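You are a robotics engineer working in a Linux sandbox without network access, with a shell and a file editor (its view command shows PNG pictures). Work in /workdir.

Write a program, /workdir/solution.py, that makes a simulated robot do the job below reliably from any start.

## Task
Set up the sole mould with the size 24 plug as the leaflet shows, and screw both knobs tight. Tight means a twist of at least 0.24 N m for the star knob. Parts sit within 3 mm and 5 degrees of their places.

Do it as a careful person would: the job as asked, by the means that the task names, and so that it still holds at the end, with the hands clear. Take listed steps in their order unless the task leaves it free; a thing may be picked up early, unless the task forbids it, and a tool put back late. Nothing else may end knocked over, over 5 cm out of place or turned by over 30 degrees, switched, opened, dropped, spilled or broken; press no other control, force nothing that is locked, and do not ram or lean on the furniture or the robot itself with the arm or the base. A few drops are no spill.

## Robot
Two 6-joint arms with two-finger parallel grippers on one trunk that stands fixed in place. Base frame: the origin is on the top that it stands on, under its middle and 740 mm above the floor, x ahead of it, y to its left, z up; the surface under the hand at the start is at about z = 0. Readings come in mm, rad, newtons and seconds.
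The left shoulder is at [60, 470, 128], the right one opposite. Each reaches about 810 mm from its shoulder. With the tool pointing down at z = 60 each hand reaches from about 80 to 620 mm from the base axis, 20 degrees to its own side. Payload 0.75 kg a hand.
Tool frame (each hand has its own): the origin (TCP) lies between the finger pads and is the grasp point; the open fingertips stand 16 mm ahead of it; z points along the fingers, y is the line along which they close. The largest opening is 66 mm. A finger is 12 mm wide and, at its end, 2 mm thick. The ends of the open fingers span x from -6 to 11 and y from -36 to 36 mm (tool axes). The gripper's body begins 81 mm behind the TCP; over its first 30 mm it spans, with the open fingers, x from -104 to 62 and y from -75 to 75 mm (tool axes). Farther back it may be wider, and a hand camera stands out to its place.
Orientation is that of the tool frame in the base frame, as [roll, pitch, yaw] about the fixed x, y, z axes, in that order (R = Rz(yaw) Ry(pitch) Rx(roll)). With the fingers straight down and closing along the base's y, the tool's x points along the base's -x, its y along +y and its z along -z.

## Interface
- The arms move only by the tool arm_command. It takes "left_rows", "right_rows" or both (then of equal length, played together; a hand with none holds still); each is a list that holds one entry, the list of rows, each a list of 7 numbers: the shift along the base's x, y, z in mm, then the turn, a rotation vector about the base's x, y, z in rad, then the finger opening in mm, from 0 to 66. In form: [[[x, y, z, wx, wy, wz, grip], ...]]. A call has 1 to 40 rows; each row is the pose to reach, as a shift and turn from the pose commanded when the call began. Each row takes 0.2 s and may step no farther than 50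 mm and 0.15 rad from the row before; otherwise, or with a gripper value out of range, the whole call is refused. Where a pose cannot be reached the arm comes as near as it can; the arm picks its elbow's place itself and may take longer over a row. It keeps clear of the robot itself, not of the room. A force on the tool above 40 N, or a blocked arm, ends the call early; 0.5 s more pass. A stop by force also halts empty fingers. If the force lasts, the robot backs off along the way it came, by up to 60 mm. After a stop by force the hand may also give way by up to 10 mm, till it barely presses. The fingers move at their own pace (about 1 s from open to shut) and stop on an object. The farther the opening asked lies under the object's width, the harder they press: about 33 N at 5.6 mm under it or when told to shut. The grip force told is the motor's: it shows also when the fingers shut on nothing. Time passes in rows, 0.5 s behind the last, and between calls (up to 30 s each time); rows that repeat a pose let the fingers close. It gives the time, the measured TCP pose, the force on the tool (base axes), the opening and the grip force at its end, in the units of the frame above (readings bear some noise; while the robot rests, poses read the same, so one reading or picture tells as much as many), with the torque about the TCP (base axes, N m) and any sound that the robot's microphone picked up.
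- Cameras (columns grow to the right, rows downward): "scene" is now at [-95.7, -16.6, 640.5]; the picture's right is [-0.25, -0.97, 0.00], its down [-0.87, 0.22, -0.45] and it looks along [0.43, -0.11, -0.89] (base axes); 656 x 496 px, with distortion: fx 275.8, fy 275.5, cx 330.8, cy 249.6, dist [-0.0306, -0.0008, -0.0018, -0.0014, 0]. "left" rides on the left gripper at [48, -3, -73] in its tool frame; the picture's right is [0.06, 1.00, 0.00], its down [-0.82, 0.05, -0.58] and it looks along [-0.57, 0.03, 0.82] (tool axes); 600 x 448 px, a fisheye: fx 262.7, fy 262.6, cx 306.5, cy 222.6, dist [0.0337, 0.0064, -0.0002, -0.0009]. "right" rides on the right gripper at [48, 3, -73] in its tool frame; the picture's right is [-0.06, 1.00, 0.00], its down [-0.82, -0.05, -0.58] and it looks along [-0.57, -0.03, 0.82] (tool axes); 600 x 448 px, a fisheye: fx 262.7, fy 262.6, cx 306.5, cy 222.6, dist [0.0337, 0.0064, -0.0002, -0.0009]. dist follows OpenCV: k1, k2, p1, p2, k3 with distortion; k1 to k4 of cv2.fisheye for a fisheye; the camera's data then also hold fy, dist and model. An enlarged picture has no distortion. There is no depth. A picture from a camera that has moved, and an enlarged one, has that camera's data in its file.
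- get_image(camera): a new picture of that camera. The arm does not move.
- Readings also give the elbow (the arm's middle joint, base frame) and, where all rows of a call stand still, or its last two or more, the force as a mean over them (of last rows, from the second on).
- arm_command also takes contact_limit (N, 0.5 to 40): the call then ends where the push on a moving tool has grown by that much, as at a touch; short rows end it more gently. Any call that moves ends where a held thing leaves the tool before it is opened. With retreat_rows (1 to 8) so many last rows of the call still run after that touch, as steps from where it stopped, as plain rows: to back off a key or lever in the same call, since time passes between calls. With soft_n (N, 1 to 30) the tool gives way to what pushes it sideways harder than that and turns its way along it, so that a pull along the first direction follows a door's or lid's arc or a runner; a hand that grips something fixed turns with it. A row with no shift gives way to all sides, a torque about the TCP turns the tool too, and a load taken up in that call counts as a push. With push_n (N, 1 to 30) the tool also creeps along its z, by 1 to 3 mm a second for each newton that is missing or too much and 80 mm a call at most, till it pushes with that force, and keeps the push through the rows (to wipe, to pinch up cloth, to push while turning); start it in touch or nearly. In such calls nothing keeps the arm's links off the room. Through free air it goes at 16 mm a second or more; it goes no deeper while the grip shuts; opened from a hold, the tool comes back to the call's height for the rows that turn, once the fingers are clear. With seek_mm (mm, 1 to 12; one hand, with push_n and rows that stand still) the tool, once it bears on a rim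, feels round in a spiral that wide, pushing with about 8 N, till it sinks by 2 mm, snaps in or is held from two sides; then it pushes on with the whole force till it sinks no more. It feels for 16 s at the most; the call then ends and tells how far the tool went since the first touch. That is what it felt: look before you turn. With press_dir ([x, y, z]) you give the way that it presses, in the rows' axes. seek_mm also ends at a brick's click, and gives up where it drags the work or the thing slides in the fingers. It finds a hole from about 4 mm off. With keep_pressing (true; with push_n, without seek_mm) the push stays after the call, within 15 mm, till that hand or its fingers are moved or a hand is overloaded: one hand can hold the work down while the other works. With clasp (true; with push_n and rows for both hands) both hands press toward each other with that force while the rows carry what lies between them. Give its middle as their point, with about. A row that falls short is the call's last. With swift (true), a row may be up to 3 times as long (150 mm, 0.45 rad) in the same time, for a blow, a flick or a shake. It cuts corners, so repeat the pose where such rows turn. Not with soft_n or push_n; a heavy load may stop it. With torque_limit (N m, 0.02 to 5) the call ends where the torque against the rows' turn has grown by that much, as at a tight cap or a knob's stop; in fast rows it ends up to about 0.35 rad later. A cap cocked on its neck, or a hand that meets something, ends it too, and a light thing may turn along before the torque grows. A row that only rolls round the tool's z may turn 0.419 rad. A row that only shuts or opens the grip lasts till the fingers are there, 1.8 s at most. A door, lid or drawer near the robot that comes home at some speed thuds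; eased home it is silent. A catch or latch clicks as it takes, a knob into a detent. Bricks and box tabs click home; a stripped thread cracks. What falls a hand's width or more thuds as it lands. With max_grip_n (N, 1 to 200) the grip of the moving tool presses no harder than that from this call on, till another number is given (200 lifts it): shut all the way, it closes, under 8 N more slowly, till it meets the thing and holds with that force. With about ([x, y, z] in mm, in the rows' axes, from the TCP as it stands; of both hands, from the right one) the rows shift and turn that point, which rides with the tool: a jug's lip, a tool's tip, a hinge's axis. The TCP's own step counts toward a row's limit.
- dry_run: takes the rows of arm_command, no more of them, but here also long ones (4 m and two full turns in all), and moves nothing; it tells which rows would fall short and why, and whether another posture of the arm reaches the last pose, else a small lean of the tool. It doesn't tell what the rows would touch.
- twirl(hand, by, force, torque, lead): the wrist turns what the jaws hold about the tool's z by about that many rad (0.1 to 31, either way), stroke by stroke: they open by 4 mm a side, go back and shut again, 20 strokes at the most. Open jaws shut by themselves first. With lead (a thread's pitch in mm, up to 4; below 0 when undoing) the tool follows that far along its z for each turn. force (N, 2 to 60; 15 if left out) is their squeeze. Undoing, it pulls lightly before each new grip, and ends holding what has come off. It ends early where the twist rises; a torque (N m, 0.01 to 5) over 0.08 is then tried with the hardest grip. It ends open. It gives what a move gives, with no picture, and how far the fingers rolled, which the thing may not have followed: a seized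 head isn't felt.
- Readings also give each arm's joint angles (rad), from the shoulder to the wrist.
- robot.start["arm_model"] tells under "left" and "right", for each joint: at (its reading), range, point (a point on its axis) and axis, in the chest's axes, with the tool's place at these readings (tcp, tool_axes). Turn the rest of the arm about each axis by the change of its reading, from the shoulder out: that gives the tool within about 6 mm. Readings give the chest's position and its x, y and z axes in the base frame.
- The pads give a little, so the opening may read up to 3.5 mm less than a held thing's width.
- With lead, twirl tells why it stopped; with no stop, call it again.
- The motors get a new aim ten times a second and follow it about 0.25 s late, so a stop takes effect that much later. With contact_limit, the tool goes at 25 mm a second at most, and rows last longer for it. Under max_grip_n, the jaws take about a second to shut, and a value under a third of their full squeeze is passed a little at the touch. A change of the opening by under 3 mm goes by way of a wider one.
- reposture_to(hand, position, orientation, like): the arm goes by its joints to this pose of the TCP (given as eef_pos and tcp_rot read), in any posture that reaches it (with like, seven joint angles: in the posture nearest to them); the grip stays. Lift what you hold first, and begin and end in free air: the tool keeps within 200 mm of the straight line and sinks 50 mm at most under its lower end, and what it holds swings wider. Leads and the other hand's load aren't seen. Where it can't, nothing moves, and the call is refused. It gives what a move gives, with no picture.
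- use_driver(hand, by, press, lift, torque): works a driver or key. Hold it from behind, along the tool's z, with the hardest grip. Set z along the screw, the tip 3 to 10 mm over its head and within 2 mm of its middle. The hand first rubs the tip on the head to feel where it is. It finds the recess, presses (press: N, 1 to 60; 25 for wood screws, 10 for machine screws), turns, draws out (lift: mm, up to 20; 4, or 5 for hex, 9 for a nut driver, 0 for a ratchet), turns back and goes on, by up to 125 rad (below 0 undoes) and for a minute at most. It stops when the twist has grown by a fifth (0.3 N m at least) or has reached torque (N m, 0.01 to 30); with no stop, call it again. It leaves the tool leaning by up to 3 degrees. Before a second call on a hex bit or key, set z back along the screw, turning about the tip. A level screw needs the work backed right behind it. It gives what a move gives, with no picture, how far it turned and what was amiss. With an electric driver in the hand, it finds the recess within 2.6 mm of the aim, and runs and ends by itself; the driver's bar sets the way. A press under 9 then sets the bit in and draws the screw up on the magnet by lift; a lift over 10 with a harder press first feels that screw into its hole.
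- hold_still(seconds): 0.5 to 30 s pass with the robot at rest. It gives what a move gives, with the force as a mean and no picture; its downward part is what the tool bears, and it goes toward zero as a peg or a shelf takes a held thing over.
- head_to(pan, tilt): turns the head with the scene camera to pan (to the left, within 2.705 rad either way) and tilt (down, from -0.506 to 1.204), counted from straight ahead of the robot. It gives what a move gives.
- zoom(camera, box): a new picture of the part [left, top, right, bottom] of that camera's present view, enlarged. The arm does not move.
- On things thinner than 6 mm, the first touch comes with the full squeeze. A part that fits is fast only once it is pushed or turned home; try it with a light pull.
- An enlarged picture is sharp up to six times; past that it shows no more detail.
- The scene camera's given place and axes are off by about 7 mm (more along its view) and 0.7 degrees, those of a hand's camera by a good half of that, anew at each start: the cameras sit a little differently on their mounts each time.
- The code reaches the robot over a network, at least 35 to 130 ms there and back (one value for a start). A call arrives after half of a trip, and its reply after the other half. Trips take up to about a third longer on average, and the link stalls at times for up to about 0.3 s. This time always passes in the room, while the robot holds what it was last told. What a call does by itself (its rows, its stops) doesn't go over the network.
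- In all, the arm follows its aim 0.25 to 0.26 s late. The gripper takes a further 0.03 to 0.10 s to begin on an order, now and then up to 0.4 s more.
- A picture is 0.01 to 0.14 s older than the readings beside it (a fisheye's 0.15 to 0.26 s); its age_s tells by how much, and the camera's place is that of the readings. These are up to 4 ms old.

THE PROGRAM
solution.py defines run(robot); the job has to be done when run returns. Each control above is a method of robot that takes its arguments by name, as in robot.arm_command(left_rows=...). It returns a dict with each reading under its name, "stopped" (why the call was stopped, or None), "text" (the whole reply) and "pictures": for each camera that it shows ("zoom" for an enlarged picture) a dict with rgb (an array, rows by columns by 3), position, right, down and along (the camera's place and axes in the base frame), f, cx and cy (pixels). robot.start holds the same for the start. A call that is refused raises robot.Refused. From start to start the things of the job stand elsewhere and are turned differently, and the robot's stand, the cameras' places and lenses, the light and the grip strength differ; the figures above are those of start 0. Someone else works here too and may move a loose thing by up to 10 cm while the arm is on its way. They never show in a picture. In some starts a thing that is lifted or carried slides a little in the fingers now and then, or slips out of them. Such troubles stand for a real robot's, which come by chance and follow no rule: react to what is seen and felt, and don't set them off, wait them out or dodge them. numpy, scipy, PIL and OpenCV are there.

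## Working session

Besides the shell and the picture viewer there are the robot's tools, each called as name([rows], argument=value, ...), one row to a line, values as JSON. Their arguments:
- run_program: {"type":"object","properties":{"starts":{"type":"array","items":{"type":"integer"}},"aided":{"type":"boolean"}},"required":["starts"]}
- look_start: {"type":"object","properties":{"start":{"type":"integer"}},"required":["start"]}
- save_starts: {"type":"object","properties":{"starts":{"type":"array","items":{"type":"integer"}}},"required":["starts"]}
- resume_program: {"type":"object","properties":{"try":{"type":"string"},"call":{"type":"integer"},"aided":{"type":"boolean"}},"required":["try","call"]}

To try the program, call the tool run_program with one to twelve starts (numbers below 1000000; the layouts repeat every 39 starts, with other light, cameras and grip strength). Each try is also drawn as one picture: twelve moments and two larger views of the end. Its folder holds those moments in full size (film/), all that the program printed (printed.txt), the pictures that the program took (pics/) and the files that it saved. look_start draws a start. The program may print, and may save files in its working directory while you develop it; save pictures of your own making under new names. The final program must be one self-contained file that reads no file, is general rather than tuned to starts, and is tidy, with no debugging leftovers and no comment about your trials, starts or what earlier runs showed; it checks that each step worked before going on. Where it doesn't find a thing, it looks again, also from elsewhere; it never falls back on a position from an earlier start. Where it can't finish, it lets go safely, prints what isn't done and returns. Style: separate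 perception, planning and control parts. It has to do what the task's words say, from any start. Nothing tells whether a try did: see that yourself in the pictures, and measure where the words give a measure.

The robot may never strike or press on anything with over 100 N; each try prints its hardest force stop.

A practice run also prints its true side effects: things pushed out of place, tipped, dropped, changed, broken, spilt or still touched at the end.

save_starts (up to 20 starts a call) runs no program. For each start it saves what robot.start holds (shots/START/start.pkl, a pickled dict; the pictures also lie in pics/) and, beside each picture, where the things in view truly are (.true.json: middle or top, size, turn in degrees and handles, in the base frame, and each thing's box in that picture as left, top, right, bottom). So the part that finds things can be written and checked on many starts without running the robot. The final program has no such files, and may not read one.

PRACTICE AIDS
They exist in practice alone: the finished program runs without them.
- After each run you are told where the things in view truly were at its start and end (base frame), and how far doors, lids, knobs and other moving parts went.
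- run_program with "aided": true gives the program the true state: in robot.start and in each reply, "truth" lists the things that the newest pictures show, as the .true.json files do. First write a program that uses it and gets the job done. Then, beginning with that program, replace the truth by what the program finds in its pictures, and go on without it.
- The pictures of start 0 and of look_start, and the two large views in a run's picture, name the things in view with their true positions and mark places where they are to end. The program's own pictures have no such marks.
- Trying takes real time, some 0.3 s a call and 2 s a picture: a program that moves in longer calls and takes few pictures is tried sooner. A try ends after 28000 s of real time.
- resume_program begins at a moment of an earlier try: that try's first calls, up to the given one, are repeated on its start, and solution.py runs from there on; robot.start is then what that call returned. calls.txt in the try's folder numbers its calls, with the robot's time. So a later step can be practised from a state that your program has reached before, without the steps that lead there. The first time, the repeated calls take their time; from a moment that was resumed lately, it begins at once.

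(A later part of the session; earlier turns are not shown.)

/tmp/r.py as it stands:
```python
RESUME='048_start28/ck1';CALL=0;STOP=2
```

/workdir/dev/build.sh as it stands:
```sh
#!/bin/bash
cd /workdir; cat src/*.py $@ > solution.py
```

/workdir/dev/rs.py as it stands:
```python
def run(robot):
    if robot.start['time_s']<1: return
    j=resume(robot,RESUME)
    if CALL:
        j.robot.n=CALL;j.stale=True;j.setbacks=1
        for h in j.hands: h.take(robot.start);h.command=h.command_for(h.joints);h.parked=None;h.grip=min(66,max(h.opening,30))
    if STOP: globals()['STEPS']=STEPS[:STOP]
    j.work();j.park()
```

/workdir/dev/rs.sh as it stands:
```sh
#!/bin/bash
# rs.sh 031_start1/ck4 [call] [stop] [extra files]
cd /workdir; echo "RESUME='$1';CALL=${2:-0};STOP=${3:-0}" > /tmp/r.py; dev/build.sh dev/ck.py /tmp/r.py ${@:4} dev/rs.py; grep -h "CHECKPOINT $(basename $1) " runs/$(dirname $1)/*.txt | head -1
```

```bash
cd /workdir; cut -c1-220 runs/051_start28/log.txt | head -80
```

```text
 109 MOVE toe left 6.9 w 0.0 slant 0.15 rest 0.0 False [120. 340.   0.] False
 113 mount left 0.98 [ 0.8 -2.8 -3.7]
 115   settle 1 [-2.8  8.   2.6 -0.8  1.4 -4.6] ring 0.93/164 top 0.89/73 mould 0.89/331 knob 0.93/31 plug 0.93/28 heel 0.97/53
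 119   settle 1 [-1.2 -0.5 -0.  -0.3 -0.2 -0.1] ring 0.98/254 mould 0.87/439 toe 0.97/35 waist 0.94/109 heel 0.97/30
 123   settle 1 [ 0.8  0.1  0.2  0.1 -0.1  0.1] top 0.93/134 mould 0.78/317 knob 0.98/48 plug 0.95/25 heel 0.98/43
 127   settle 1 [-4.4 -3.   0.5 -0.1  0.  -0.2] ring 0.94/18 mould 0.80/117 toe 0.98/116 waist 0.99/77
 143 ring 1.5 [0.97 0.66]
 144 top 1.4 [0.94 0.85]
 145 toe 1.42 [0.95]
 146 waist 1.5 [0.83]
 147 knob 1.43 [0.97]
 148 knob 1.44 [0.98]
 149 plug 1.45 [0.96]
 149 {23: (0.77, -158.4), 24: (0.97, -165.4), 25: (0.74, -168.6)}
 150 plug 1.44 [0.94]
 150 {23: (0.88, -88.0), 24: (0.74, -83.4), 25: (0.97, -89.4)}
 151 plug 1.44 [0.94]
 151 {23: (0.97, -91.3), 24: (0.75, -97.1), 25: (0.88, -92.7)}
 152 tin 0.97 [0.65]
 178 MOVE toe left 2.58 w 61.5 slant 0.65 rest 0.0 False [161. 344.   0.] (np.float64(0.0), array([155.,  50.]))
 182   settle 1 [-0.6 -0.7 -0.1 -0.2  0.1 -0.1] ring 0.94/170 toe 0.97/159
 185   settle 1 [-0.  -0.2 -0.2 -0.  -0.  -0. ] ring 0.84/99 toe 0.97/205
 192   at [ 0.3  0.9 -2.1 -0.1  0.3  0.1]
 193   gripped 61.0 61.5 32.5
 196   held 0.92 [ 0.  -0.2  0.   0.  -0.  -0.1]
 196   settle 1 [-0.2  0.  -0.1 -0.   0.  -0. ] ring 0.91/178
 196     TRUE toe i [157. 326.  57.] mine-true [-6.5  2.5  0.5] yaw -120.0 -119.8
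 201   held 0.88 [ 0.1  0.3  1.   0.3 -2.8  1.1]
 201   settle 1 [ 0.  -0.2  0.5 -0.1 -0.  -0.1] mould 0.80/199 heel 0.80/36 ring 0.95/177 waist 0.95/95
 201     TRUE toe i [142.  59.  57.] mine-true [-5.6  3.2 -0.1] yaw 149.0 149.0
 206   held 0.89 [ 0.   0.1 -0.1 -0.   0.1  0.4]
 206   settle 1 [ 0.  -0.2 -0.2  0.  -0.1 -0.1] mould 0.78/290 heel 0.75/41 ring 0.94/16 waist 0.94/52
 206     TRUE toe i [160.  49.  15.] mine-true [-5.   3.1  0. ] yaw 151.0 150.2
 208     descend 3.3 [-1.6 -1.2  2.6 -0.2  0.3 -0.7] -0.3
 210     descend -0.5 [-1.3 -0.  -0.  -0.2  0.1 -0.6] 2.9
 219 MOVE toe right 0.03 w 61.5 slant 0.00 rest 0.0 True [154.  50.   0.] (np.float64(0.0), array([ 309., -111.]))
 223   settle 1 [ 0.1  0.3  0.1  0.1 -0.   0. ] mould 0.88/372 heel 0.96/41 ring 0.90/19 waist 0.94/133 plug 0.92/20 toe 0.97/111
 226   settle 1 [-0.3  0.1 -0.3  0.  -0.   0. ] mould 0.83/406 heel 0.94/41 waist 0.94/144 plug 0.93/16 toe 0.97/142
 233   at [-3.3  0.9 -0.9 -0.2  0.1  0.4]
 234   gripped 60.8 61.5 32.9
 237   held 0.98 [ 0.   0.2  0.  -0.4  0.1  0.9]
 237   settle 1 [ 0.  -0.1  0.  -0.1 -0.   0.1] mould 0.84/334 heel 0.97/44 ring 1.00/18 top 0.89/30 waist 0.94/106 plug 0.90/21
 237     TRUE toe i [157.  43.  62.] mine-true [-5.2  2.9 -0.7] yaw 149.0 149.3
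 241   held 0.95 [ 0.1  0.  -0.1 -0.   0.2  0. ]
 241   settle 1 [ 0.  -0.1 -0.1  0.   0.1  0.1] mould 0.87/228 heel 0.99/37 ring 0.97/228 waist 0.96/36
 241     TRUE toe i [ 313. -114.   81.] mine-true [-5.2  2.7 -0.4] yaw -90.0 -89.5
 244   held 0.97 [-0.1 -0.   0.1 -0.  -0.3  0. ]
 244   settle 1 [ 0.1 -0.2 -0.2 -0.  -0.   0. ] mould 0.76/231 heel 0.93/95 ring 0.95/225 waist 0.96/35
 244     TRUE toe i [ 313. -114.   43.] mine-true [-5.3  3.2 -0.7] yaw -90.0 -89.7
 249   held 0.96 [-0.1 -0.   0.1 -0.  -0.2 -0.1]
 249   settle 1 [ 0.1 -0.3 -0.2 -0.   0.   0. ] mould 0.76/234 heel 0.92/95 ring 0.95/225 waist 0.96/34
 249     TRUE toe i [ 314. -114.   37.] mine-true [-5.   3.5 -0.2] yaw -90.0 -89.6
 249   hover [-0.5  0.  -0.2  0.1  0.4  0.2] [ 2. -2.  5. -2. -4.  3.]
 253   hover [-0.2 -0.9 -0.9  0.  -0.1 -0.3] [ 2. -1.  2. -1. -2.  0.]
 258   held 0.97 [ 0.   0.  -0.1  0.1  0.1  0.1]
 258   settle 1 [-0.   0.  -0.2  0.   0.   0. ] mould 0.78/239 heel 0.94/95 ring 0.95/225 waist 0.97/34
 258     TRUE toe i [ 314. -113.   38.] mine-true [-4.8  3.  -0.7] yaw -90.0 -89.6
 258   hover [-0.2  0.5  0.4 -0.3 -0.3  0.3] [ 1. -1.  3.  1. -2.  1.]
 263   held 0.97 [ 0.  -0.  -0.   0.1  0.   0. ]
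 263   settle 1 [-0.1  0.2 -0.1 -0.  -0.   0. ] mould 0.81/243 heel 0.94/97 ring 0.94/226 waist 0.94/31
 263     TRUE toe i [ 314. -113.   30.] mine-true [-4.9  2.8  0. ] yaw -90.0 -89.9
 263   rim 7.8 low 4.3 high 4.5 [-0.4  0.3  4.4  0.1 -0.1 -0.1] -0.1
 266   down [-0.3 -0.3  0.4  0.1  0.2  0.1] -3.6
 270   settle 1 [-0.1 -0.1  0.  -0.   0.   0.1] mould 0.83/291 heel 0.93/81 ring 0.97/235 waist 0.95/49
 270   inspect toe 0.85 [ 0.  -0.2  0.1  0.6  0.1  0.1]
 270   sits toe -0.2 0.6 [-0.3 -0.5  0.1  0.6  0.1  0.2]
 270 Done: toe insert
 270 CHECKPOINT ck2 270 281.1 real 258
```

View /workdir/runs/051_start28/film.png

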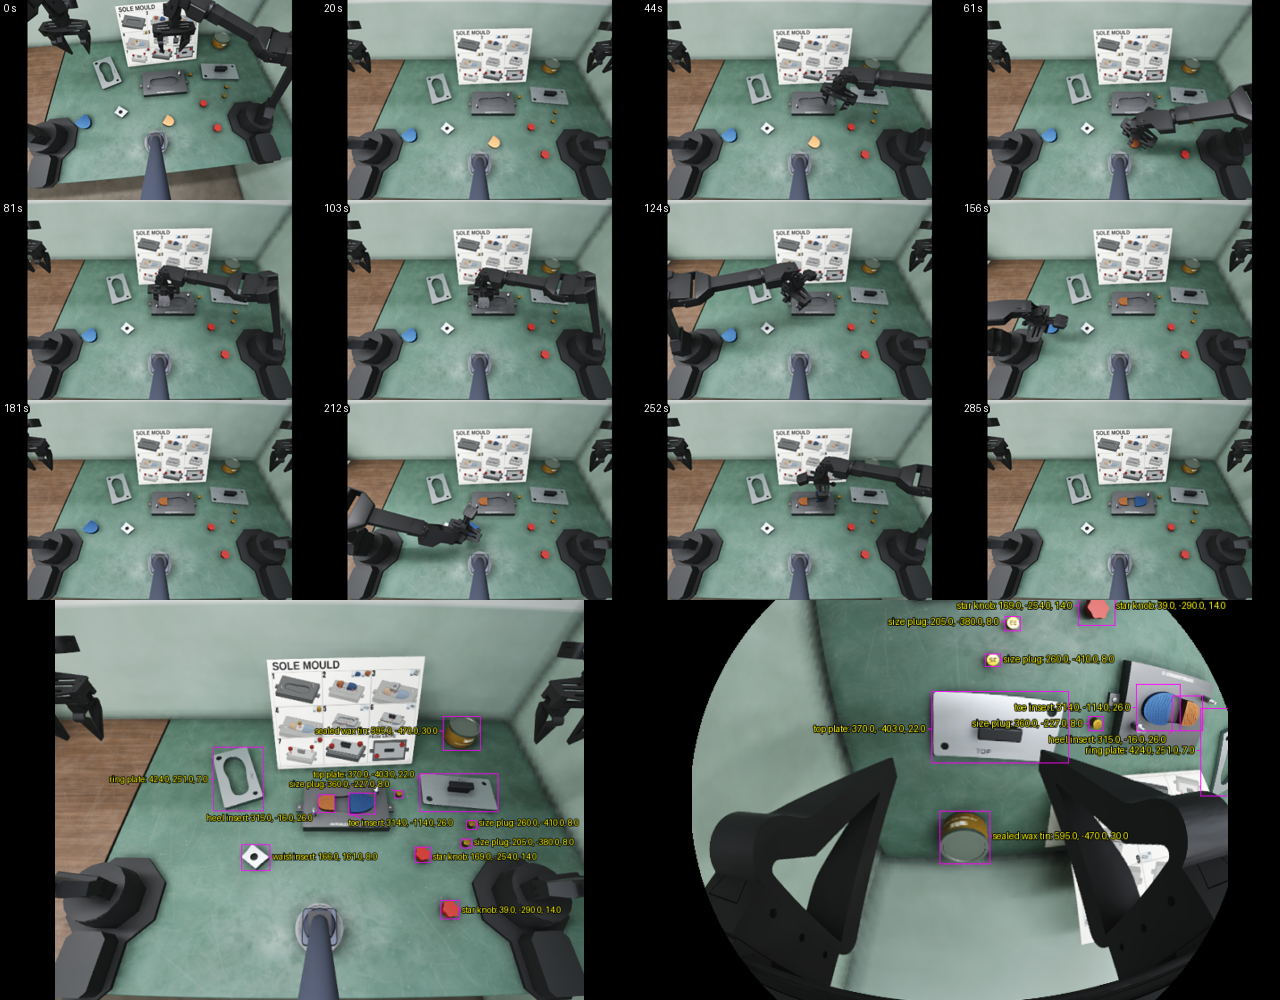

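```bash
cd /workdir; dev/rs.sh 048_start29/ck2 189 4; grep -n -i "setback\|MOVE\|Done" runs/048_start29/log.txt | cut -c1-160 | head -30
```

```text
 165 CHECKPOINT ck2 165 185.9 real 301
16:  19 MOVE heel right 0.91 -0.15 0.0 0.0 True [471. -70.   0.] [356. -16.]
51:  83 Done: heel insert
53:  89 MOVE toe left 0.75 0.45 0.0 0.0 True [141. 125.   0.] [ 357. -114.]
96: 165 Done: toe insert
98: 170 MOVE waist left 0.53 0.3 0.0 0.0 True [342. 129.  -0.] [356. -60.]
106: 189 Setback: the left arm was stopped: stopped in row 9 (left hand): the held thing left the tool; the commanded pose is now the measured one
123: 215 Done: waist insert
125: 223 MOVE plug right 0.73 0.3 0.0 0.0 True [ 170. -419.   -0.] [356. -59.]
134: 243 Setback: the right arm was stopped: stopped in row 12 (right hand): the held thing left the tool; the commanded pose is now the measured one
155: 272 MOVE plug right 0.73 -0.65 1.6 0.3 False [ 292. -335.    9.] [ 303. -274.]
184: 318 MOVE plug right 0.03 0 0.0 0.0 True [ 302. -271.    0.] [356. -59.]
222: 370 Done: size 24 plug
224: 375 MOVE ring left 0.48 0.3 0.0 0.0 True [421. 271.   0.] [357. -70.]
271: 441 Done: ring plate
273: 446 MOVE top right 0.0 0 0.0 0.0 True [ 432. -389.    0.] [357. -70.]
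320: 515 Done: top plate
322: 520 MOVE knob right 0.0 0 0.0 0.0 True [ 226. -232.   -0.] [ 394. -156.]
386: 670 Done: star knob
388: 675 MOVE knob right 0.63 0 0.0 0.0 True [ 465. -202.   -0.] [320.  16.]
449: 810 Done: star knob
```

resume_program(try="048_start29", call=189, aided=true)

```text
start 29: the program ran to its end; ended at 664 s after 399 calls; force stops 0; side effects: none; picture: runs/052_start29/film.png
truly, at the start (base frame, mm): heel insert middle [479.0, -70.0, 8.0], turned 158.0 degrees; waist insert middle [349.0, 129.0, 8.0], turned -78.0 degrees; toe insert middle [150.0, 125.0, 8.0], turned 146.0 degrees; size plug middle [177.0, -418.0, 8.0], turned -72.0 degrees; ring plate middle [429.0, 271.0, 7.0], turned -174.0 degrees; top plate middle [441.0, -390.0, 22.0], turned -91.0 degrees; star knob middle [234.0, -232.0, 14.0], turned 109.0 degrees; star knob middle [473.0, -203.0, 14.0], turned 42.0 degrees; size plug middle [255.0, -380.0, 8.0], turned -90.0 degrees; mould leaflet middle [634.0, -70.0, 133.0], turned -90.0 degrees; size plug middle [310.0, -410.0, 8.0], turned -90.0 degrees
truly, at the end (base frame, mm): heel insert middle [365.0, -15.0, 26.0], turned -90.0 degrees; waist insert middle [364.0, -58.0, 26.0], turned -90.0 degrees; toe insert middle [364.0, -114.0, 26.0], turned -90.0 degrees; size plug middle [364.0, -57.0, 26.0], turned -89.0 degrees; ring plate middle [429.0, 271.0, 7.0], turned -174.0 degrees; top plate middle [441.0, -390.0, 22.0], turned -91.0 degrees; star knob middle [234.0, -232.0, 14.0], turned 109.0 degrees; star knob middle [473.0, -203.0, 14.0], turned 42.0 degrees; size plug middle [310.0, -410.0, 8.0], turned -90.0 degrees; size plug middle [255.0, -380.0, 8.0], turned -90.0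 degrees; sealed wax tin middle [645.0, -470.0, 30.0], turned -78.0 degrees
 362 Setback: the right arm was stopped: stopped in row 12 (right hand): the held thing left the tool; the commande
 399 Setback: the size 24 plug is not where it was
```

```bash
cd /workdir; grep -v "settle\|TRUE\|held\|hover\|descend" runs/052_start29/log.txt | cut -c1-200 | grep -v "^ *[0-9]* \(ring\|top\|knob\|plug\|tin\|{\)" | head -90
```

```text
 199 waist 0.67 [0.22]
 200 waist 0.6 [0.3]
 207   patch [125. 119.   8.]
 207   attitudes waist [(0.02, 0.0, 1.3), (0.02, 0.0, 1.3), (0.02, 0.0, 1.3), (0.01, 0.0, 1.6), (0.01, 0.0, 1.3), (0.01, 0.0, 1.3)]
 207   faces [(0.017, 0.001, 1.32), (0.017, 0.0, 1.83)] tread 0.81
 208   patch [407.  86.   8.]
 208   attitudes waist [(0.92, 0.88, 1.6), (0.91, 0.86, 1.6), (0.9, 0.85, 1.6), (0.9, 0.84, 1.6), (0.9, 0.85, 1.6), (0.9, 0.85, 1.6)]
 208   faces [(0.976, 0.932, 1.56), (0.959, 0.913, 1.58)] tread 0.98
 214   attitudes waist [(1.04, 0.88, 1.6), (1.02, 0.86, 1.6), (1.01, 0.85, 1.6), (1.0, 0.84, 1.6), (0.98, 0.82, 0.8), (0.91, 0.76, 0.8)]
 214   faces [(1.012, 0.849, 1.57), (1.045, 0.88, 1.57)] tread 0.74
 214   identified 0.88 [374.5  81.   27.4] tilt 1.57 False
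 214   sits waist -17.8 40.1 [ 20.2 133.4   9.6 -78.3  59.8  72.8]
 216 MOVE waist left 0.06 w 15.7 slant 0.09 rest 1.6 False [376.  73.  27.] (np.float64(0.9), array([326., 120.]))
 229   at [-1.2 -0.3 -0.3 -0.1  0.1  0.2]
 230   gripped 15.8 15.7 24.8
 257 waist 1.53 [0.85]
 264   patch [332. 125.   8.]
 264   attitudes waist [(1.2, 0.87, 0.0), (1.2, 0.87, 0.0), (1.2, 0.87, 0.0), (1.2, 0.87, 0.0), (1.2, 0.87, 0.0), (1.2, 0.87, 0.0)]
 264   faces [(1.2, 0.874, 0.01), (0.939, 0.617, 3.11)] tread 0.94
 271   attitudes waist [(1.17, 0.91, 0.0), (1.12, 0.85, 0.0), (1.11, 0.84, 0.1), (1.11, 0.85, 0.0), (1.11, 0.85, 0.0), (1.11, 0.84, 0.1)]
 271   faces [(1.128, 0.862, 0.02), (1.031, 0.761, 2.99)] tread 1.40
 271   identified 0.86 [328.2 125.5   7.9] tilt 0.00 False
 271   sits waist -17.8 -17.8 [-27.5 185.6 -17.8   0.   -0.   53.4]
 274 MOVE waist left 0.63 w 52.0 slant 0.30 rest 0.0 True [328. 125.   0.] (np.float64(0.0), array([356., -60.]))
 287   at [-0.4 -0.1  0.2 -0.1 -0.3  0. ]
 288   gripped 51.1 52.0 24.4
 323   rim 15.7 low 14.2 high 14.5 [-0.1 -0.7 14.3 -0.3 -0.   0.1] 0.1
 326   rim 7.8 low 7.4 high 7.6 [ 0.2 -0.9  7.5 -0.2 -0.  -0. ] 1.5
 329   rim 7.8 low 1.8 high 2.2 [-0.4  1.4  2.  -0.2  0.3 -0.1] -0.4
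 331   down [-0.3  1.4  1.6 -0.2  0.3 -0.1] -0.6
 335   inspect waist 0.98 [-0.1  0.2  0.1  0.4  0.4  0.1]
 335   sits waist -0.3 0.4 [-0.3  1.6  0.1  0.4  0.4  0. ]
 335 Done: waist insert
 335 CHECKPOINT ck3 335 393.4 real 400
 342 MOVE plug right 0.72 w 17.8 slant 0.30 rest 0.0 True [ 170. -419.   -0.] (np.float64(0.0), array([356., -59.]))
 356   at [-0.3  0.6 -0.1 -0.1  0.4  0.1]
 357   gripped 16.6 17.8 24.7
 383   rests plug [(1.7, 0.0, 122), (1.67, 3.1, -47), (1.58, 1.6, 146), (1.48, 1.6, 49), (1.44, 1.6, 49)]
 383   face 0.35018998
 389   rests plug [(1.6, 3.1, -52), (1.59, 0.0, 161), (1.18, 1.6, 151), (1.14, 1.6, 137), (1.11, 1.6, 22)]
 389   face 0.38131535
 391 MOVE plug right 1.82 w 17.8 slant 0.65 rest 3.1 False [ 367. -358.   15.] (np.float64(1.9), array([ 330., -307.]))
 396   refind plug 0.67 [ 0.   0.3 -0.  -0.   0.   0. ]
 399   refind plug 0.55 [ 0.5  0.4 -0.  -0.   0.   0.1]
 399 Setback: the size 24 plug is not where it was
 421   rests plug [(1.71, 0.0, 124), (1.69, 3.1, -51), (1.58, 1.6, 142), (1.57, 1.6, 146), (1.49, 1.6, 49)]
 421   face 0.38470048
 427   rests plug [(1.62, 0.0, 175), (1.61, 3.1, -31), (1.19, 1.6, 153), (1.14, 1.6, 138), (1.1, 1.6, 21)]
 427   face 0.40048796
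 429 MOVE plug right 1.7 w 17.8 slant 0.65 rest 3.1 False [ 367. -358.   15.] (np.float64(1.9), array([ 330., -307.]))
 442   at [-0.7  1.3 -0.6  0.   0.1  0.6]
 443   gripped 16.6 17.8 25.1
 480   rests plug [(1.75, 1.6, 88), (1.75, 1.6, 88), (1.34, 1.6, 160), (1.3, 1.6, -14), (1.25, 1.6, 120)]
 480   face 0.77573603
 486   rests plug [(1.8, 1.6, 88), (1.79, 1.6, 89), (1.79, 1.6, 89), (1.53, 0.0, 16), (1.47, 3.1, 11)]
 486   face 0.95552844
 488 MOVE plug right 1.06 w 17.8 slant 0.65 rest 1.6 False [ 330. -310.    9.] (np.float64(0.3), array([ 330., -302.]))
 501   at [ 0.2  0.4  0.  -0.  -0.   0.2]
 502   gripped 16.6 17.8 24.7
 534 MOVE plug right 0.0 w 17.8 slant 0.00 rest 0.0 True [ 329. -300.    0.] (np.float64(0.0), array([356., -59.]))
 548   at [-0.6  1.1 -0.9 -0.   0.5 -0.2]
 549   gripped 16.6 17.8 24.9
 579   rim 15.7 low 8.2 high 9.0 [ 0.1 -1.8  8.6 -2.4 -1.2  0. ] 1.0
 581   down [ 0.4  0.3  8.6 -0.4 -0.2 -0.1] 7.9
 586   plug turned by 0.9
 586 Done: size 24 plug
 586 CHECKPOINT ck4 586 659.8 real 712
```

View /workdir/runs/052_start29/film.png

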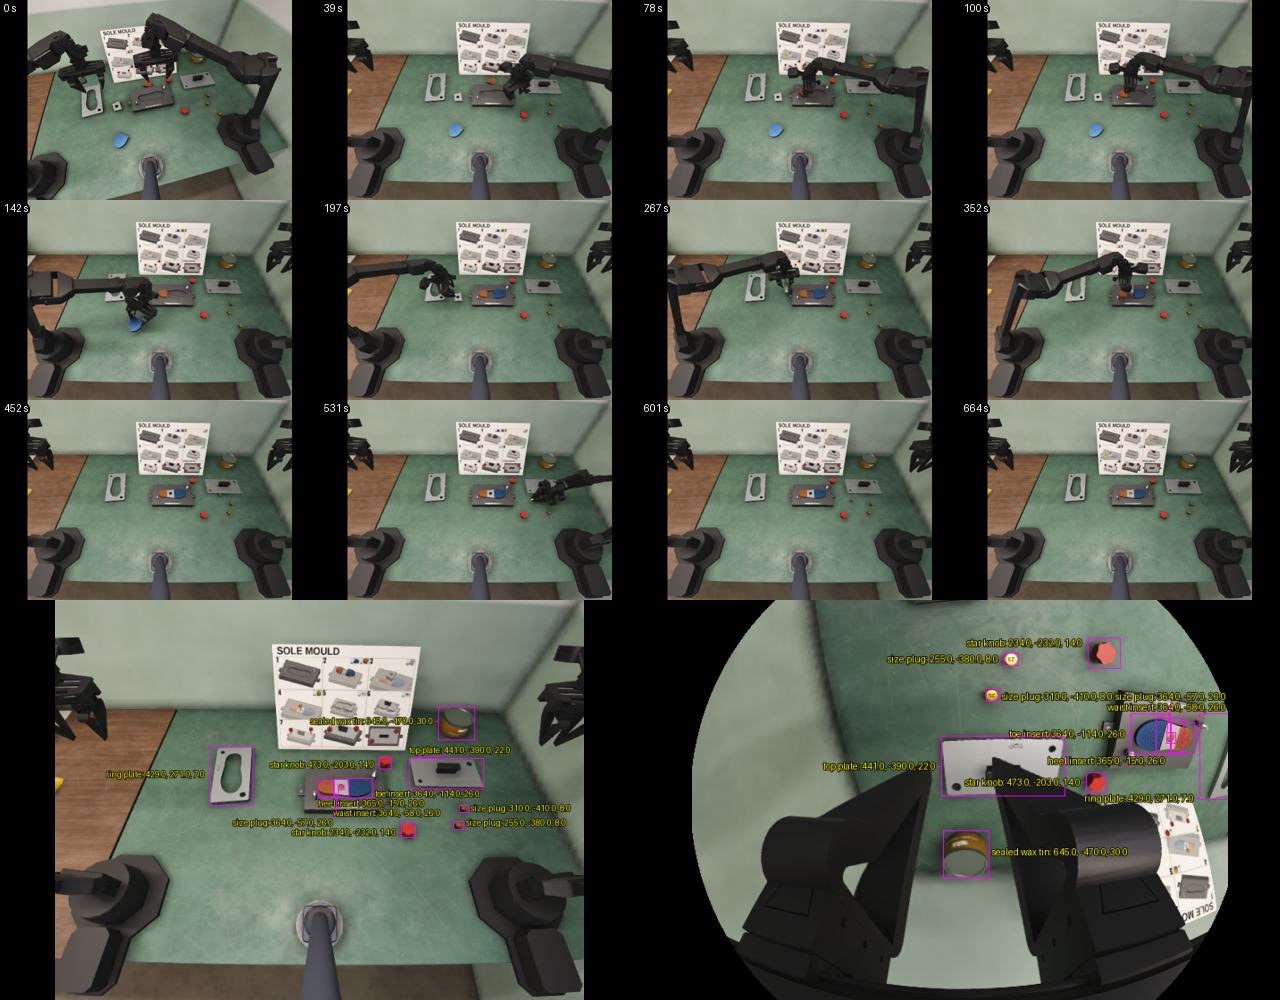

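```bash
cd /workdir; dev/build.sh dev/ck.py; grep -c RESUME solution.py; python3 -c "import ast;ast.parse(open('solution.py').read())"; cp -r src bak/src053
```

```text
0
```

run_program(starts=[34,35,36,37,38,40,43,50,22,23,28,32], aided=true)

```text
start 34: the program ran to its end; ended at 1106 s after 872 calls; force stops 0; side effects: none; picture: runs/053_start34/film.png
truly, at the start (base frame, mm): heel insert middle [225.0, 138.0, 8.0], turned -179.0 degrees; waist insert middle [296.0, 130.0, 8.0], turned 28.0 degrees; toe insert middle [157.0, 230.0, 8.0], turned -153.0 degrees; size plug middle [203.0, -320.0, 8.0], turned -157.0 degrees; ring plate middle [417.0, 271.0, 7.0], turned -164.0 degrees; top plate middle [451.0, -436.0, 22.0], turned 85.0 degrees; star knob middle [208.0, -86.0, 14.0], turned -96.0 degrees; star knob middle [413.0, -256.0, 14.0], turned -7.0 degrees; mould leaflet middle [634.0, -70.0, 133.0], turned -90.0 degrees; size plug middle [255.0, -380.0, 8.0], turned -90.0 degrees
truly, at the end (base frame, mm): heel insert middle [365.0, -16.0, 26.0], turned -90.0 degrees; waist insert middle [363.0, -61.0, 26.0], turned -90.0 degrees; toe insert middle [365.0, -114.0, 26.0], turned -90.0 degrees; size plug middle [363.0, -61.0, 26.0], turned -90.0 degrees; ring plate middle [365.0, -71.0, 33.0], turned -90.0 degrees; top plate middle [365.0, -69.0, 59.0], turned -90.0 degrees; star knob middle [328.0, 16.0, 62.0], turned -78.0 degrees; star knob middle [402.0, -156.0, 62.0], turned -47.0 degrees; size plug middle [310.0, -410.0, 8.0], turned -90.0 degrees; size plug middle [255.0, -380.0, 8.0], turned -90.0 degrees
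  48 Setback: the left arm was stopped: stopped in row 7 (left hand): the held thing left the tool; the commanded p
 358 Setback: the left arm was stopped: stopped in row 8 (left hand): the held thing left the tool; the commanded p
 388 Setback: the left arm was stopped: stopped in row 8 (left hand): the held thing left the tool; the commanded p
 422 Setback: the left arm was stopped: stopped in row 7 (left hand): the held thing left the tool; the commanded p

start 35: the program ran to its end; ended at 916 s after 733 calls; force stops 0; side effects: none; picture: runs/053_start35/film.png
truly, at the start (base frame, mm): heel insert middle [285.0, 154.0, 8.0], turned 177.0 degrees; waist insert middle [468.0, 161.0, 8.0], turned -53.0 degrees; toe insert middle [189.0, 320.0, 8.0], turned -120.0 degrees; size plug middle [42.0, -219.0, 8.0], turned -123.0 degrees; ring plate middle [476.0, 353.0, 7.0], turned 16.0 degrees; top plate middle [424.0, -295.0, 22.0], turned -100.0 degrees; star knob middle [188.0, -52.0, 14.0], turned -52.0 degrees; star knob middle [216.0, 32.0, 14.0], turned -9.0 degrees; size plug middle [310.0, -360.0, 8.0], turned -90.0 degrees; size plug middle [255.0, -330.0, 8.0], turned -90.0 degrees; sealed wax tin middle [645.0, -420.0, 30.0], turned -78.0 degrees
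truly, at the end (base frame, mm): heel insert middle [364.0, 34.0, 26.0], turned -90.0 degrees; waist insert middle [363.0, -11.0, 26.0], turned -90.0 degrees; toe insert middle [365.0, -64.0, 26.0], turned -90.0 degrees; size plug middle [364.0, -10.0, 26.0], turned -92.0 degrees; ring plate middle [365.0, -20.0, 33.0], turned -90.0 degrees; top plate middle [365.0, -19.0, 59.0], turned -90.0 degrees; star knob middle [402.0, -106.0, 62.0], turned -107.0 degrees; star knob middle [328.0, 66.0, 62.0], turned -107.0 degrees; size plug middle [310.0, -360.0, 8.0], turned -90.0 degrees; size plug middle [255.0, -330.0, 8.0], turned -90.0 degrees

start 36: the program ran to its end; ended at 829 s after 690 calls; force stops 0; side effects: none; picture: runs/053_start36/film.png
truly, at the start (base frame, mm): heel insert middle [273.0, 239.0, 8.0], turned 94.0 degrees; waist insert middle [215.0, 23.0, 8.0], turned 10.0 degrees; toe insert middle [249.0, 441.0, 8.0], turned -2.0 degrees; size plug middle [90.0, -300.0, 8.0], turned -124.0 degrees; ring plate middle [394.0, 318.0, 7.0], turned 86.0 degrees; top plate middle [452.0, -371.0, 22.0], turned -15.0 degrees; star knob middle [244.0, -347.0, 14.0], turned -92.0 degrees; star knob middle [127.0, 7.0, 14.0], turned 16.0 degrees; mould leaflet middle [596.0, -36.0, 133.0], turned -92.0 degrees; size plug middle [255.0, -280.0, 8.0], turned -90.0 degrees; size plug middle [310.0, -310.0, 8.0], turned -90.0 degrees
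truly, at the end (base frame, mm): heel insert middle [365.0, 84.0, 26.0], turned -90.0 degrees; waist insert middle [364.0, 39.0, 26.0], turned -89.0 degrees; toe insert middle [364.0, -14.0, 26.0], turned -89.0 degrees; size plug middle [365.0, 40.0, 26.0], turned -87.0 degrees; ring plate middle [365.0, 30.0, 33.0], turned -90.0 degrees; top plate middle [365.0, 30.0, 59.0], turned -90.0 degrees; star knob middle [402.0, -56.0, 62.0], turned -137.0 degrees; star knob middle [328.0, 116.0, 62.0], turned -108.0 degrees; size plug middle [310.0, -310.0, 8.0], turned -90.0 degrees; size plug middle [255.0, -280.0, 8.0], turned -90.0 degrees

start 37: the program ran to its end; ended at 1182 s after 925 calls; force stops 0; side effects: none; picture: runs/053_start37/film.png
truly, at the start (base frame, mm): heel insert middle [237.0, 67.0, 8.0], turned 33.0 degrees; waist insert middle [61.0, 255.0, 8.0], turned -52.0 degrees; toe insert middle [207.0, 177.0, 8.0], turned -33.0 degrees; size plug middle [189.0, -451.0, 8.0], turned -154.0 degrees; ring plate middle [390.0, 229.0, 7.0], turned -73.0 degrees; top plate middle [450.0, -414.0, 22.0], turned -80.0 degrees; star knob middle [281.0, -237.0, 14.0], turned 91.0 degrees; star knob middle [244.0, -67.0, 14.0], turned -118.0 degrees; mould leaflet middle [595.0, -26.0, 133.0], turned -92.0 degrees; size plug middle [255.0, -380.0, 8.0], turned -90.0 degrees; size plug middle [310.0, -410.0, 8.0], turned -90.0 degrees
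truly, at the end (base frame, mm): heel insert middle [364.0, -16.0, 26.0], turned -90.0 degrees; waist insert middle [363.0, -61.0, 26.0], turned -90.0 degrees; toe insert middle [364.0, -115.0, 26.0], turned -90.0 degrees; size plug middle [364.0, -61.0, 26.0], turned -90.0 degrees; ring plate middle [365.0, -70.0, 33.0], turned -90.0 degrees; top plate middle [365.0, -69.0, 59.0], turned -90.0 degrees; star knob middle [328.0, 16.0, 62.0], turned 13.0 degrees; star knob middle [402.0, -156.0, 62.0], turned 131.0 degrees; size plug middle [310.0, -410.0, 8.0], turned -90.0 degrees; size plug middle [255.0, -380.0, 8.0], turned -90.0 degrees; sealed wax tin middle [645.0, -470.0, 30.0], turned -78.0 degrees
  63 Setback: the heel insert has slipped
 149 Setback: the heel insert does not sit in its place
 404 Setback: the right arm was stopped: stopped (right hand): the held thing left the tool; the commanded pose is 
 569 Setback: the right arm was stopped: stopped in row 8 (right hand): the held thing left the tool; the commanded

start 38: the program ran to its end; ended at 1305 s after 1081 calls; force stops 0; side effects: none; picture: runs/053_start38/film.png
truly, at the start (base frame, mm): heel insert middle [324.0, 161.0, 8.0], turned -23.0 degrees; waist insert middle [217.0, -53.0, 8.0], turned 91.0 degrees; toe insert middle [120.0, 194.0, 8.0], turned 30.0 degrees; size plug middle [309.0, -361.0, 8.0], turned -115.0 degrees; ring plate middle [450.0, 199.0, 7.0], turned 82.0 degrees; top plate middle [449.0, -380.0, 22.0], turned -2.0 degrees; star knob middle [245.0, 4.0, 14.0], turned -175.0 degrees; star knob middle [184.0, -288.0, 14.0], turned 173.0 degrees; size plug middle [310.0, -410.0, 8.0], turned -90.0 degrees; size plug middle [255.0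, -380.0, 8.0], turned -90.0 degrees; sealed wax tin middle [645.0, -470.0, 30.0], turned -78.0 degrees
truly, at the end (base frame, mm): ring plate middle [365.0, -70.0, 33.0], turned -90.0 degrees; top plate middle [365.0, -69.0, 59.0], turned -90.0 degrees; star knob middle [402.0, -156.0, 62.0], turned 74.0 degrees; star knob middle [328.0, 16.0, 62.0], turned -136.0 degrees; size plug middle [310.0, -410.0, 8.0], turned -90.0 degrees; size plug middle [255.0, -380.0, 8.0], turned -90.0 degrees
 603 Setback: the star knob does not go in
 924 Setback: the star knob does not go in

start 40: the program ran to its end; ended at 979 s after 803 calls; force stops 0; side effects: none; picture: runs/053_start40/film.png
truly, at the start (base frame, mm): heel insert middle [265.0, -113.0, 8.0], turned 106.0 degrees; waist insert middle [169.0, -33.0, 8.0], turned 169.0 degrees; toe insert middle [320.0, 354.0, 8.0], turned -79.0 degrees; size plug middle [187.0, -180.0, 8.0], turned -91.0 degrees; ring plate middle [311.0, 166.0, 7.0], turned -8.0 degrees; top plate middle [444.0, -366.0, 22.0], turned -102.0 degrees; star knob middle [487.0, -82.0, 14.0], turned 133.0 degrees; star knob middle [239.0, -258.0, 14.0], turned 121.0 degrees; mould leaflet middle [634.0, -70.0, 133.0], turned -90.0 degrees; size plug middle [255.0, -380.0, 8.0], turned -90.0 degrees; size plug middle [310.0, -410.0, 8.0], turned -90.0 degrees
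truly, at the end (base frame, mm): heel insert middle [364.0, -16.0, 26.0], turned -90.0 degrees; waist insert middle [363.0, -61.0, 26.0], turned -90.0 degrees; toe insert middle [364.0, -115.0, 26.0], turned -90.0 degrees; size plug middle [364.0, -60.0, 26.0], turned -88.0 degrees; ring plate middle [365.0, -70.0, 33.0], turned -90.0 degrees; top plate middle [365.0, -69.0, 59.0], turned -90.0 degrees; star knob middle [328.0, 16.0, 62.0], turned 132.0 degrees; star knob middle [402.0, -156.0, 62.0], turned 72.0 degrees; size plug middle [310.0, -410.0, 8.0], turned -90.0 degrees; size plug middle [255.0, -380.0, 8.0], turned -90.0 degrees; sealed wax tin middle [645.0, -470.0, 30.0], turned -78.0 degrees
  37 Setback: the heel insert is not where it was

start 43: the program ran to its end; ended at 1003 s after 814 calls; force stops 0; side effects: none; picture: runs/053_start43/film.png
truly, at the start (base frame, mm): heel insert middle [139.0, -34.0, 8.0], turned -64.0 degrees; waist insert middle [57.0, 192.0, 8.0], turned -83.0 degrees; toe insert middle [337.0, 419.0, 8.0], turned -22.0 degrees; size plug middle [90.0, -116.0, 8.0], turned -161.0 degrees; ring plate middle [317.0, 222.0, 7.0], turned -176.0 degrees; top plate middle [409.0, -305.0, 22.0], turned 94.0 degrees; star knob middle [238.0, -189.0, 14.0], turned 170.0 degrees; star knob middle [89.0, -310.0, 14.0], turned 162.0 degrees; mould leaflet middle [552.0, 100.0, 133.0], turned -86.0 degrees; size plug middle [205.0, -330.0, 8.0], turned -90.0 degrees; size plug middle [260.0, -360.0, 8.0], turned -90.0 degrees
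truly, at the end (base frame, mm): heel insert middle [315.0, 34.0, 26.0], turned -91.0 degrees; waist insert middle [313.0, -9.0, 26.0], turned -90.0 degrees; toe insert middle [314.0, -64.0, 26.0], turned -90.0 degrees; size plug middle [313.0, -7.0, 26.0], turned -89.0 degrees; ring plate middle [315.0, -19.0, 33.0], turned -90.0 degrees; top plate middle [314.0, -20.0, 59.0], turned -90.0 degrees; star knob middle [352.0, -106.0, 62.0], turned 132.0 degrees; star knob middle [278.0, 66.0, 62.0], turned 74.0 degrees; size plug middle [260.0, -360.0, 8.0], turned -90.0 degrees; size plug middle [205.0, -330.0, 8.0], turned -90.0 degrees; sealed wax tin middle [595.0, -420.0, 30.0], turned -78.0 degrees

start 50: the program ran to its end; ended at 984 s after 843 calls; force stops 0; side effects: none; picture: runs/053_start50/film.png
truly, at the start (base frame, mm): heel insert middle [402.0, 225.0, 8.0], turned 45.0 degrees; waist insert middle [171.0, 2.0, 8.0], turned -136.0 degrees; toe insert middle [213.0, 229.0, 8.0], turned -121.0 degrees; size plug middle [99.0, 28.0, 8.0], turned -67.0 degrees; ring plate middle [356.0, 448.0, 7.0], turned -29.0 degrees; top plate middle [403.0, -266.0, 22.0], turned -1.0 degrees; star knob middle [115.0, -196.0, 14.0], turned -35.0 degrees; star knob middle [279.0, -148.0, 14.0], turned -96.0 degrees; sealed wax tin middle [595.0, -370.0, 30.0], turned -78.0 degrees; size plug middle [260.0, -310.0, 8.0], turned -90.0 degrees; size plug middle [205.0, -280.0, 8.0], turned -90.0 degrees; mould leaflet middle [584.0, 30.0, 133.0], turned -90.0 degrees
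truly, at the end (base frame, mm): heel insert middle [315.0, 85.0, 26.0], turned -90.0 degrees; waist insert middle [314.0, 41.0, 26.0], turned -90.0 degrees; toe insert middle [315.0, -14.0, 26.0], turned -90.0 degrees; size plug middle [314.0, 42.0, 26.0], turned -88.0 degrees; ring plate middle [315.0, 30.0, 33.0], turned -90.0 degrees; top plate middle [315.0, 30.0, 59.0], turned -90.0 degrees; star knob middle [352.0, -56.0, 62.0], turned -108.0 degrees; star knob middle [278.0, 116.0, 62.0], turned 131.0 degrees; size plug middle [260.0, -310.0, 8.0], turned -90.0 degrees; size plug middle [205.0, -280.0, 8.0], turned -90.0 degrees; sealed wax tin middle [595.0, -370.0, 30.0], turned -78.0 degrees
 274 Setback: the size 24 plug does not sit in its place
 344 Setback: the left arm was stopped: stopped in row 15 (left hand): the held thing left the tool; the commanded

start 22: the program ran to its end; ended at 1276 s after 1028 calls; force stops 0; side effects: none; picture: runs/053_start22/film.png
truly, at the start (base frame, mm): heel insert middle [179.0, 55.0, 8.0], turned 3.0 degrees; waist insert middle [301.0, 284.0, 8.0], turned -30.0 degrees; toe insert middle [178.0, 275.0, 8.0], turned -149.0 degrees; size plug middle [319.0, -238.0, 8.0], turned 124.0 degrees; ring plate middle [516.0, 275.0, 7.0], turned 151.0 degrees; top plate middle [456.0, -485.0, 22.0], turned -65.0 degrees; star knob middle [206.0, -23.0, 14.0], turned -93.0 degrees; star knob middle [194.0, -364.0, 14.0], turned -51.0 degrees; mould leaflet middle [596.0, -117.0, 133.0], turned -95.0 degrees; size plug middle [255.0, -380.0, 8.0], turned -90.0 degrees
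truly, at the end (base frame, mm): ring plate middle [365.0, -70.0, 33.0], turned -90.0 degrees; top plate middle [365.0, -69.0, 59.0], turned -90.0 degrees; star knob middle [402.0, -156.0, 62.0], turned -168.0 degrees; star knob middle [328.0, 16.0, 62.0], turned 102.0 degrees; size plug middle [310.0, -410.0, 8.0], turned -90.0 degrees; size plug middle [260.0, -379.0, 8.0], turned -87.0 degrees
  49 Setback: the right arm was stopped: stopped in row 7 (right hand): the held thing left the tool; the commanded
 471 Setback: the right arm was stopped: stopped in row 8 (right hand): the held thing left the tool; the commanded
 723 Setback: the right arm was stopped: stopped in row 10 (right hand): the held thing left the tool; the commande
 765 Setback: the right arm was stopped: stopped in row 8 (right hand): the held thing left the tool; the commanded

start 23: the program ran to its end; ended at 888 s after 704 calls; force stops 0; side effects: none; picture: runs/053_start23/film.png
truly, at the start (base frame, mm): heel insert middle [50.0, 268.0, 8.0], turned -42.0 degrees; waist insert middle [147.0, -78.0, 8.0], turned 66.0 degrees; toe insert middle [107.0, 104.0, 8.0], turned 171.0 degrees; size plug middle [114.0, -155.0, 8.0], turned 46.0 degrees; ring plate middle [403.0, 276.0, 7.0], turned -168.0 degrees; top plate middle [405.0, -364.0, 22.0], turned 172.0 degrees; star knob middle [302.0, -471.0, 14.0], turned 71.0 degrees; star knob middle [191.0, -323.0, 14.0], turned -139.0 degrees; mould leaflet middle [544.0, -58.0, 133.0], turned -82.0 degrees; size plug middle [205.0, -380.0, 8.0], turned -90.0 degrees; size plug middle [260.0, -410.0, 8.0], turned -90.0 degrees
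truly, at the end (base frame, mm): heel insert middle [314.0, -16.0, 26.0], turned -91.0 degrees; waist insert middle [313.0, -59.0, 26.0], turned -90.0 degrees; toe insert middle [314.0, -114.0, 26.0], turned -90.0 degrees; size plug middle [314.0, -58.0, 26.0], turned -87.0 degrees; ring plate middle [315.0, -70.0, 33.0], turned -90.0 degrees; top plate middle [315.0, -70.0, 59.0], turned -90.0 degrees; star knob middle [352.0, -156.0, 62.0], turned 12.0 degrees; star knob middle [278.0, 16.0, 62.0], turned 12.0 degrees; size plug middle [260.0, -410.0, 8.0], turned -90.0 degrees; size plug middle [205.0, -380.0, 8.0], turned -90.0 degrees; sealed wax tin middle [595.0, -470.0, 30.0], turned -78.0 degrees

start 28: the program ran to its end; ended at 1005 s after 838 calls; force stops 0; side effects: none; picture: runs/053_start28/film.png
truly, at the start (base frame, mm): heel insert middle [95.0, -70.0, 8.0], turned 54.0 degrees; waist insert middle [166.0, 161.0, 8.0], turned -37.0 degrees; toe insert middle [126.0, 336.0, 8.0], turned -137.0 degrees; size plug middle [360.0, -227.0, 8.0], turned -167.0 degrees; ring plate middle [424.0, 251.0, 7.0], turned 22.0 degrees; top plate middle [370.0, -403.0, 22.0], turned 84.0 degrees; star knob middle [169.0, -254.0, 14.0], turned -82.0 degrees; star knob middle [39.0, -290.0, 14.0], turned -84.0 degrees; mould leaflet middle [563.0, -73.0, 133.0], turned -87.0 degrees; size plug middle [205.0, -380.0, 8.0], turned -90.0 degrees; size plug middle [260.0, -410.0, 8.0], turned -90.0 degrees
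truly, at the end (base frame, mm): heel insert middle [314.0, -16.0, 26.0], turned -91.0 degrees; waist insert middle [313.0, -59.0, 26.0], turned -90.0 degrees; toe insert middle [314.0, -114.0, 26.0], turned -90.0 degrees; size plug middle [314.0, -58.0, 26.0], turned -92.0 degrees; ring plate middle [314.0, -70.0, 33.0], turned -90.0 degrees; top plate middle [315.0, -69.0, 59.0], turned -90.0 degrees; star knob middle [278.0, 16.0, 62.0], turned -39.0 degrees; star knob middle [352.0, -156.0, 62.0], turned -169.0 degrees; size plug middle [260.0, -410.0, 8.0], turned -90.0 degrees; size plug middle [205.0, -380.0, 8.0], turned -90.0 degrees; sealed wax tin middle [595.0, -470.0, 30.0], turned -78.0 degrees
 698 Setback: the star knob is not where it was

start 32: the program ran to its end; ended at 1052 s after 897 calls; force stops 0; side effects: none; picture: runs/053_start32/film.png
truly, at the start (base frame, mm): heel insert middle [348.0, 159.0, 8.0], turned 51.0 degrees; waist insert middle [129.0, -149.0, 8.0], turned 12.0 degrees; toe insert middle [69.0, 287.0, 8.0], turned 89.0 degrees; size plug middle [9.0, -264.0, 8.0], turned 11.0 degrees; ring plate middle [404.0, 349.0, 7.0], turned -155.0 degrees; top plate middle [342.0, -417.0, 22.0], turned -100.0 degrees; star knob middle [294.0, -206.0, 14.0], turned -26.0 degrees; star knob middle [224.0, -272.0, 14.0], turned -128.0 degrees; sealed wax tin middle [545.0, -420.0, 30.0], turned -78.0 degrees; size plug middle [210.0, -360.0, 8.0], turned -90.0 degrees; size plug middle [155.0, -330.0, 8.0], turned -90.0 degrees; mould leaflet middle [534.0, -20.0, 133.0], turned -90.0 degrees
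truly, at the end (base frame, mm): ring plate middle [265.0, -20.0, 33.0], turned -90.0 degrees; top plate middle [266.0, -20.0, 59.0], turned -90.0 degrees; star knob middle [228.0, 66.0, 62.0], turned -108.0 degrees; star knob middle [302.0, -106.0, 62.0], turned 13.0 degrees; size plug middle [210.0, -360.0, 8.0], turned -90.0 degrees; size plug middle [155.0, -330.0, 8.0], turned -90.0 degrees; sealed wax tin middle [545.0, -420.0, 30.0], turned -78.0 degrees
 302 Setback: the left arm was stopped: stopped in row 7 (left hand): the held thing left the tool; the commanded p
 403 Setback: the top plate has slipped
 506 Setback: the star knob has slipped
```

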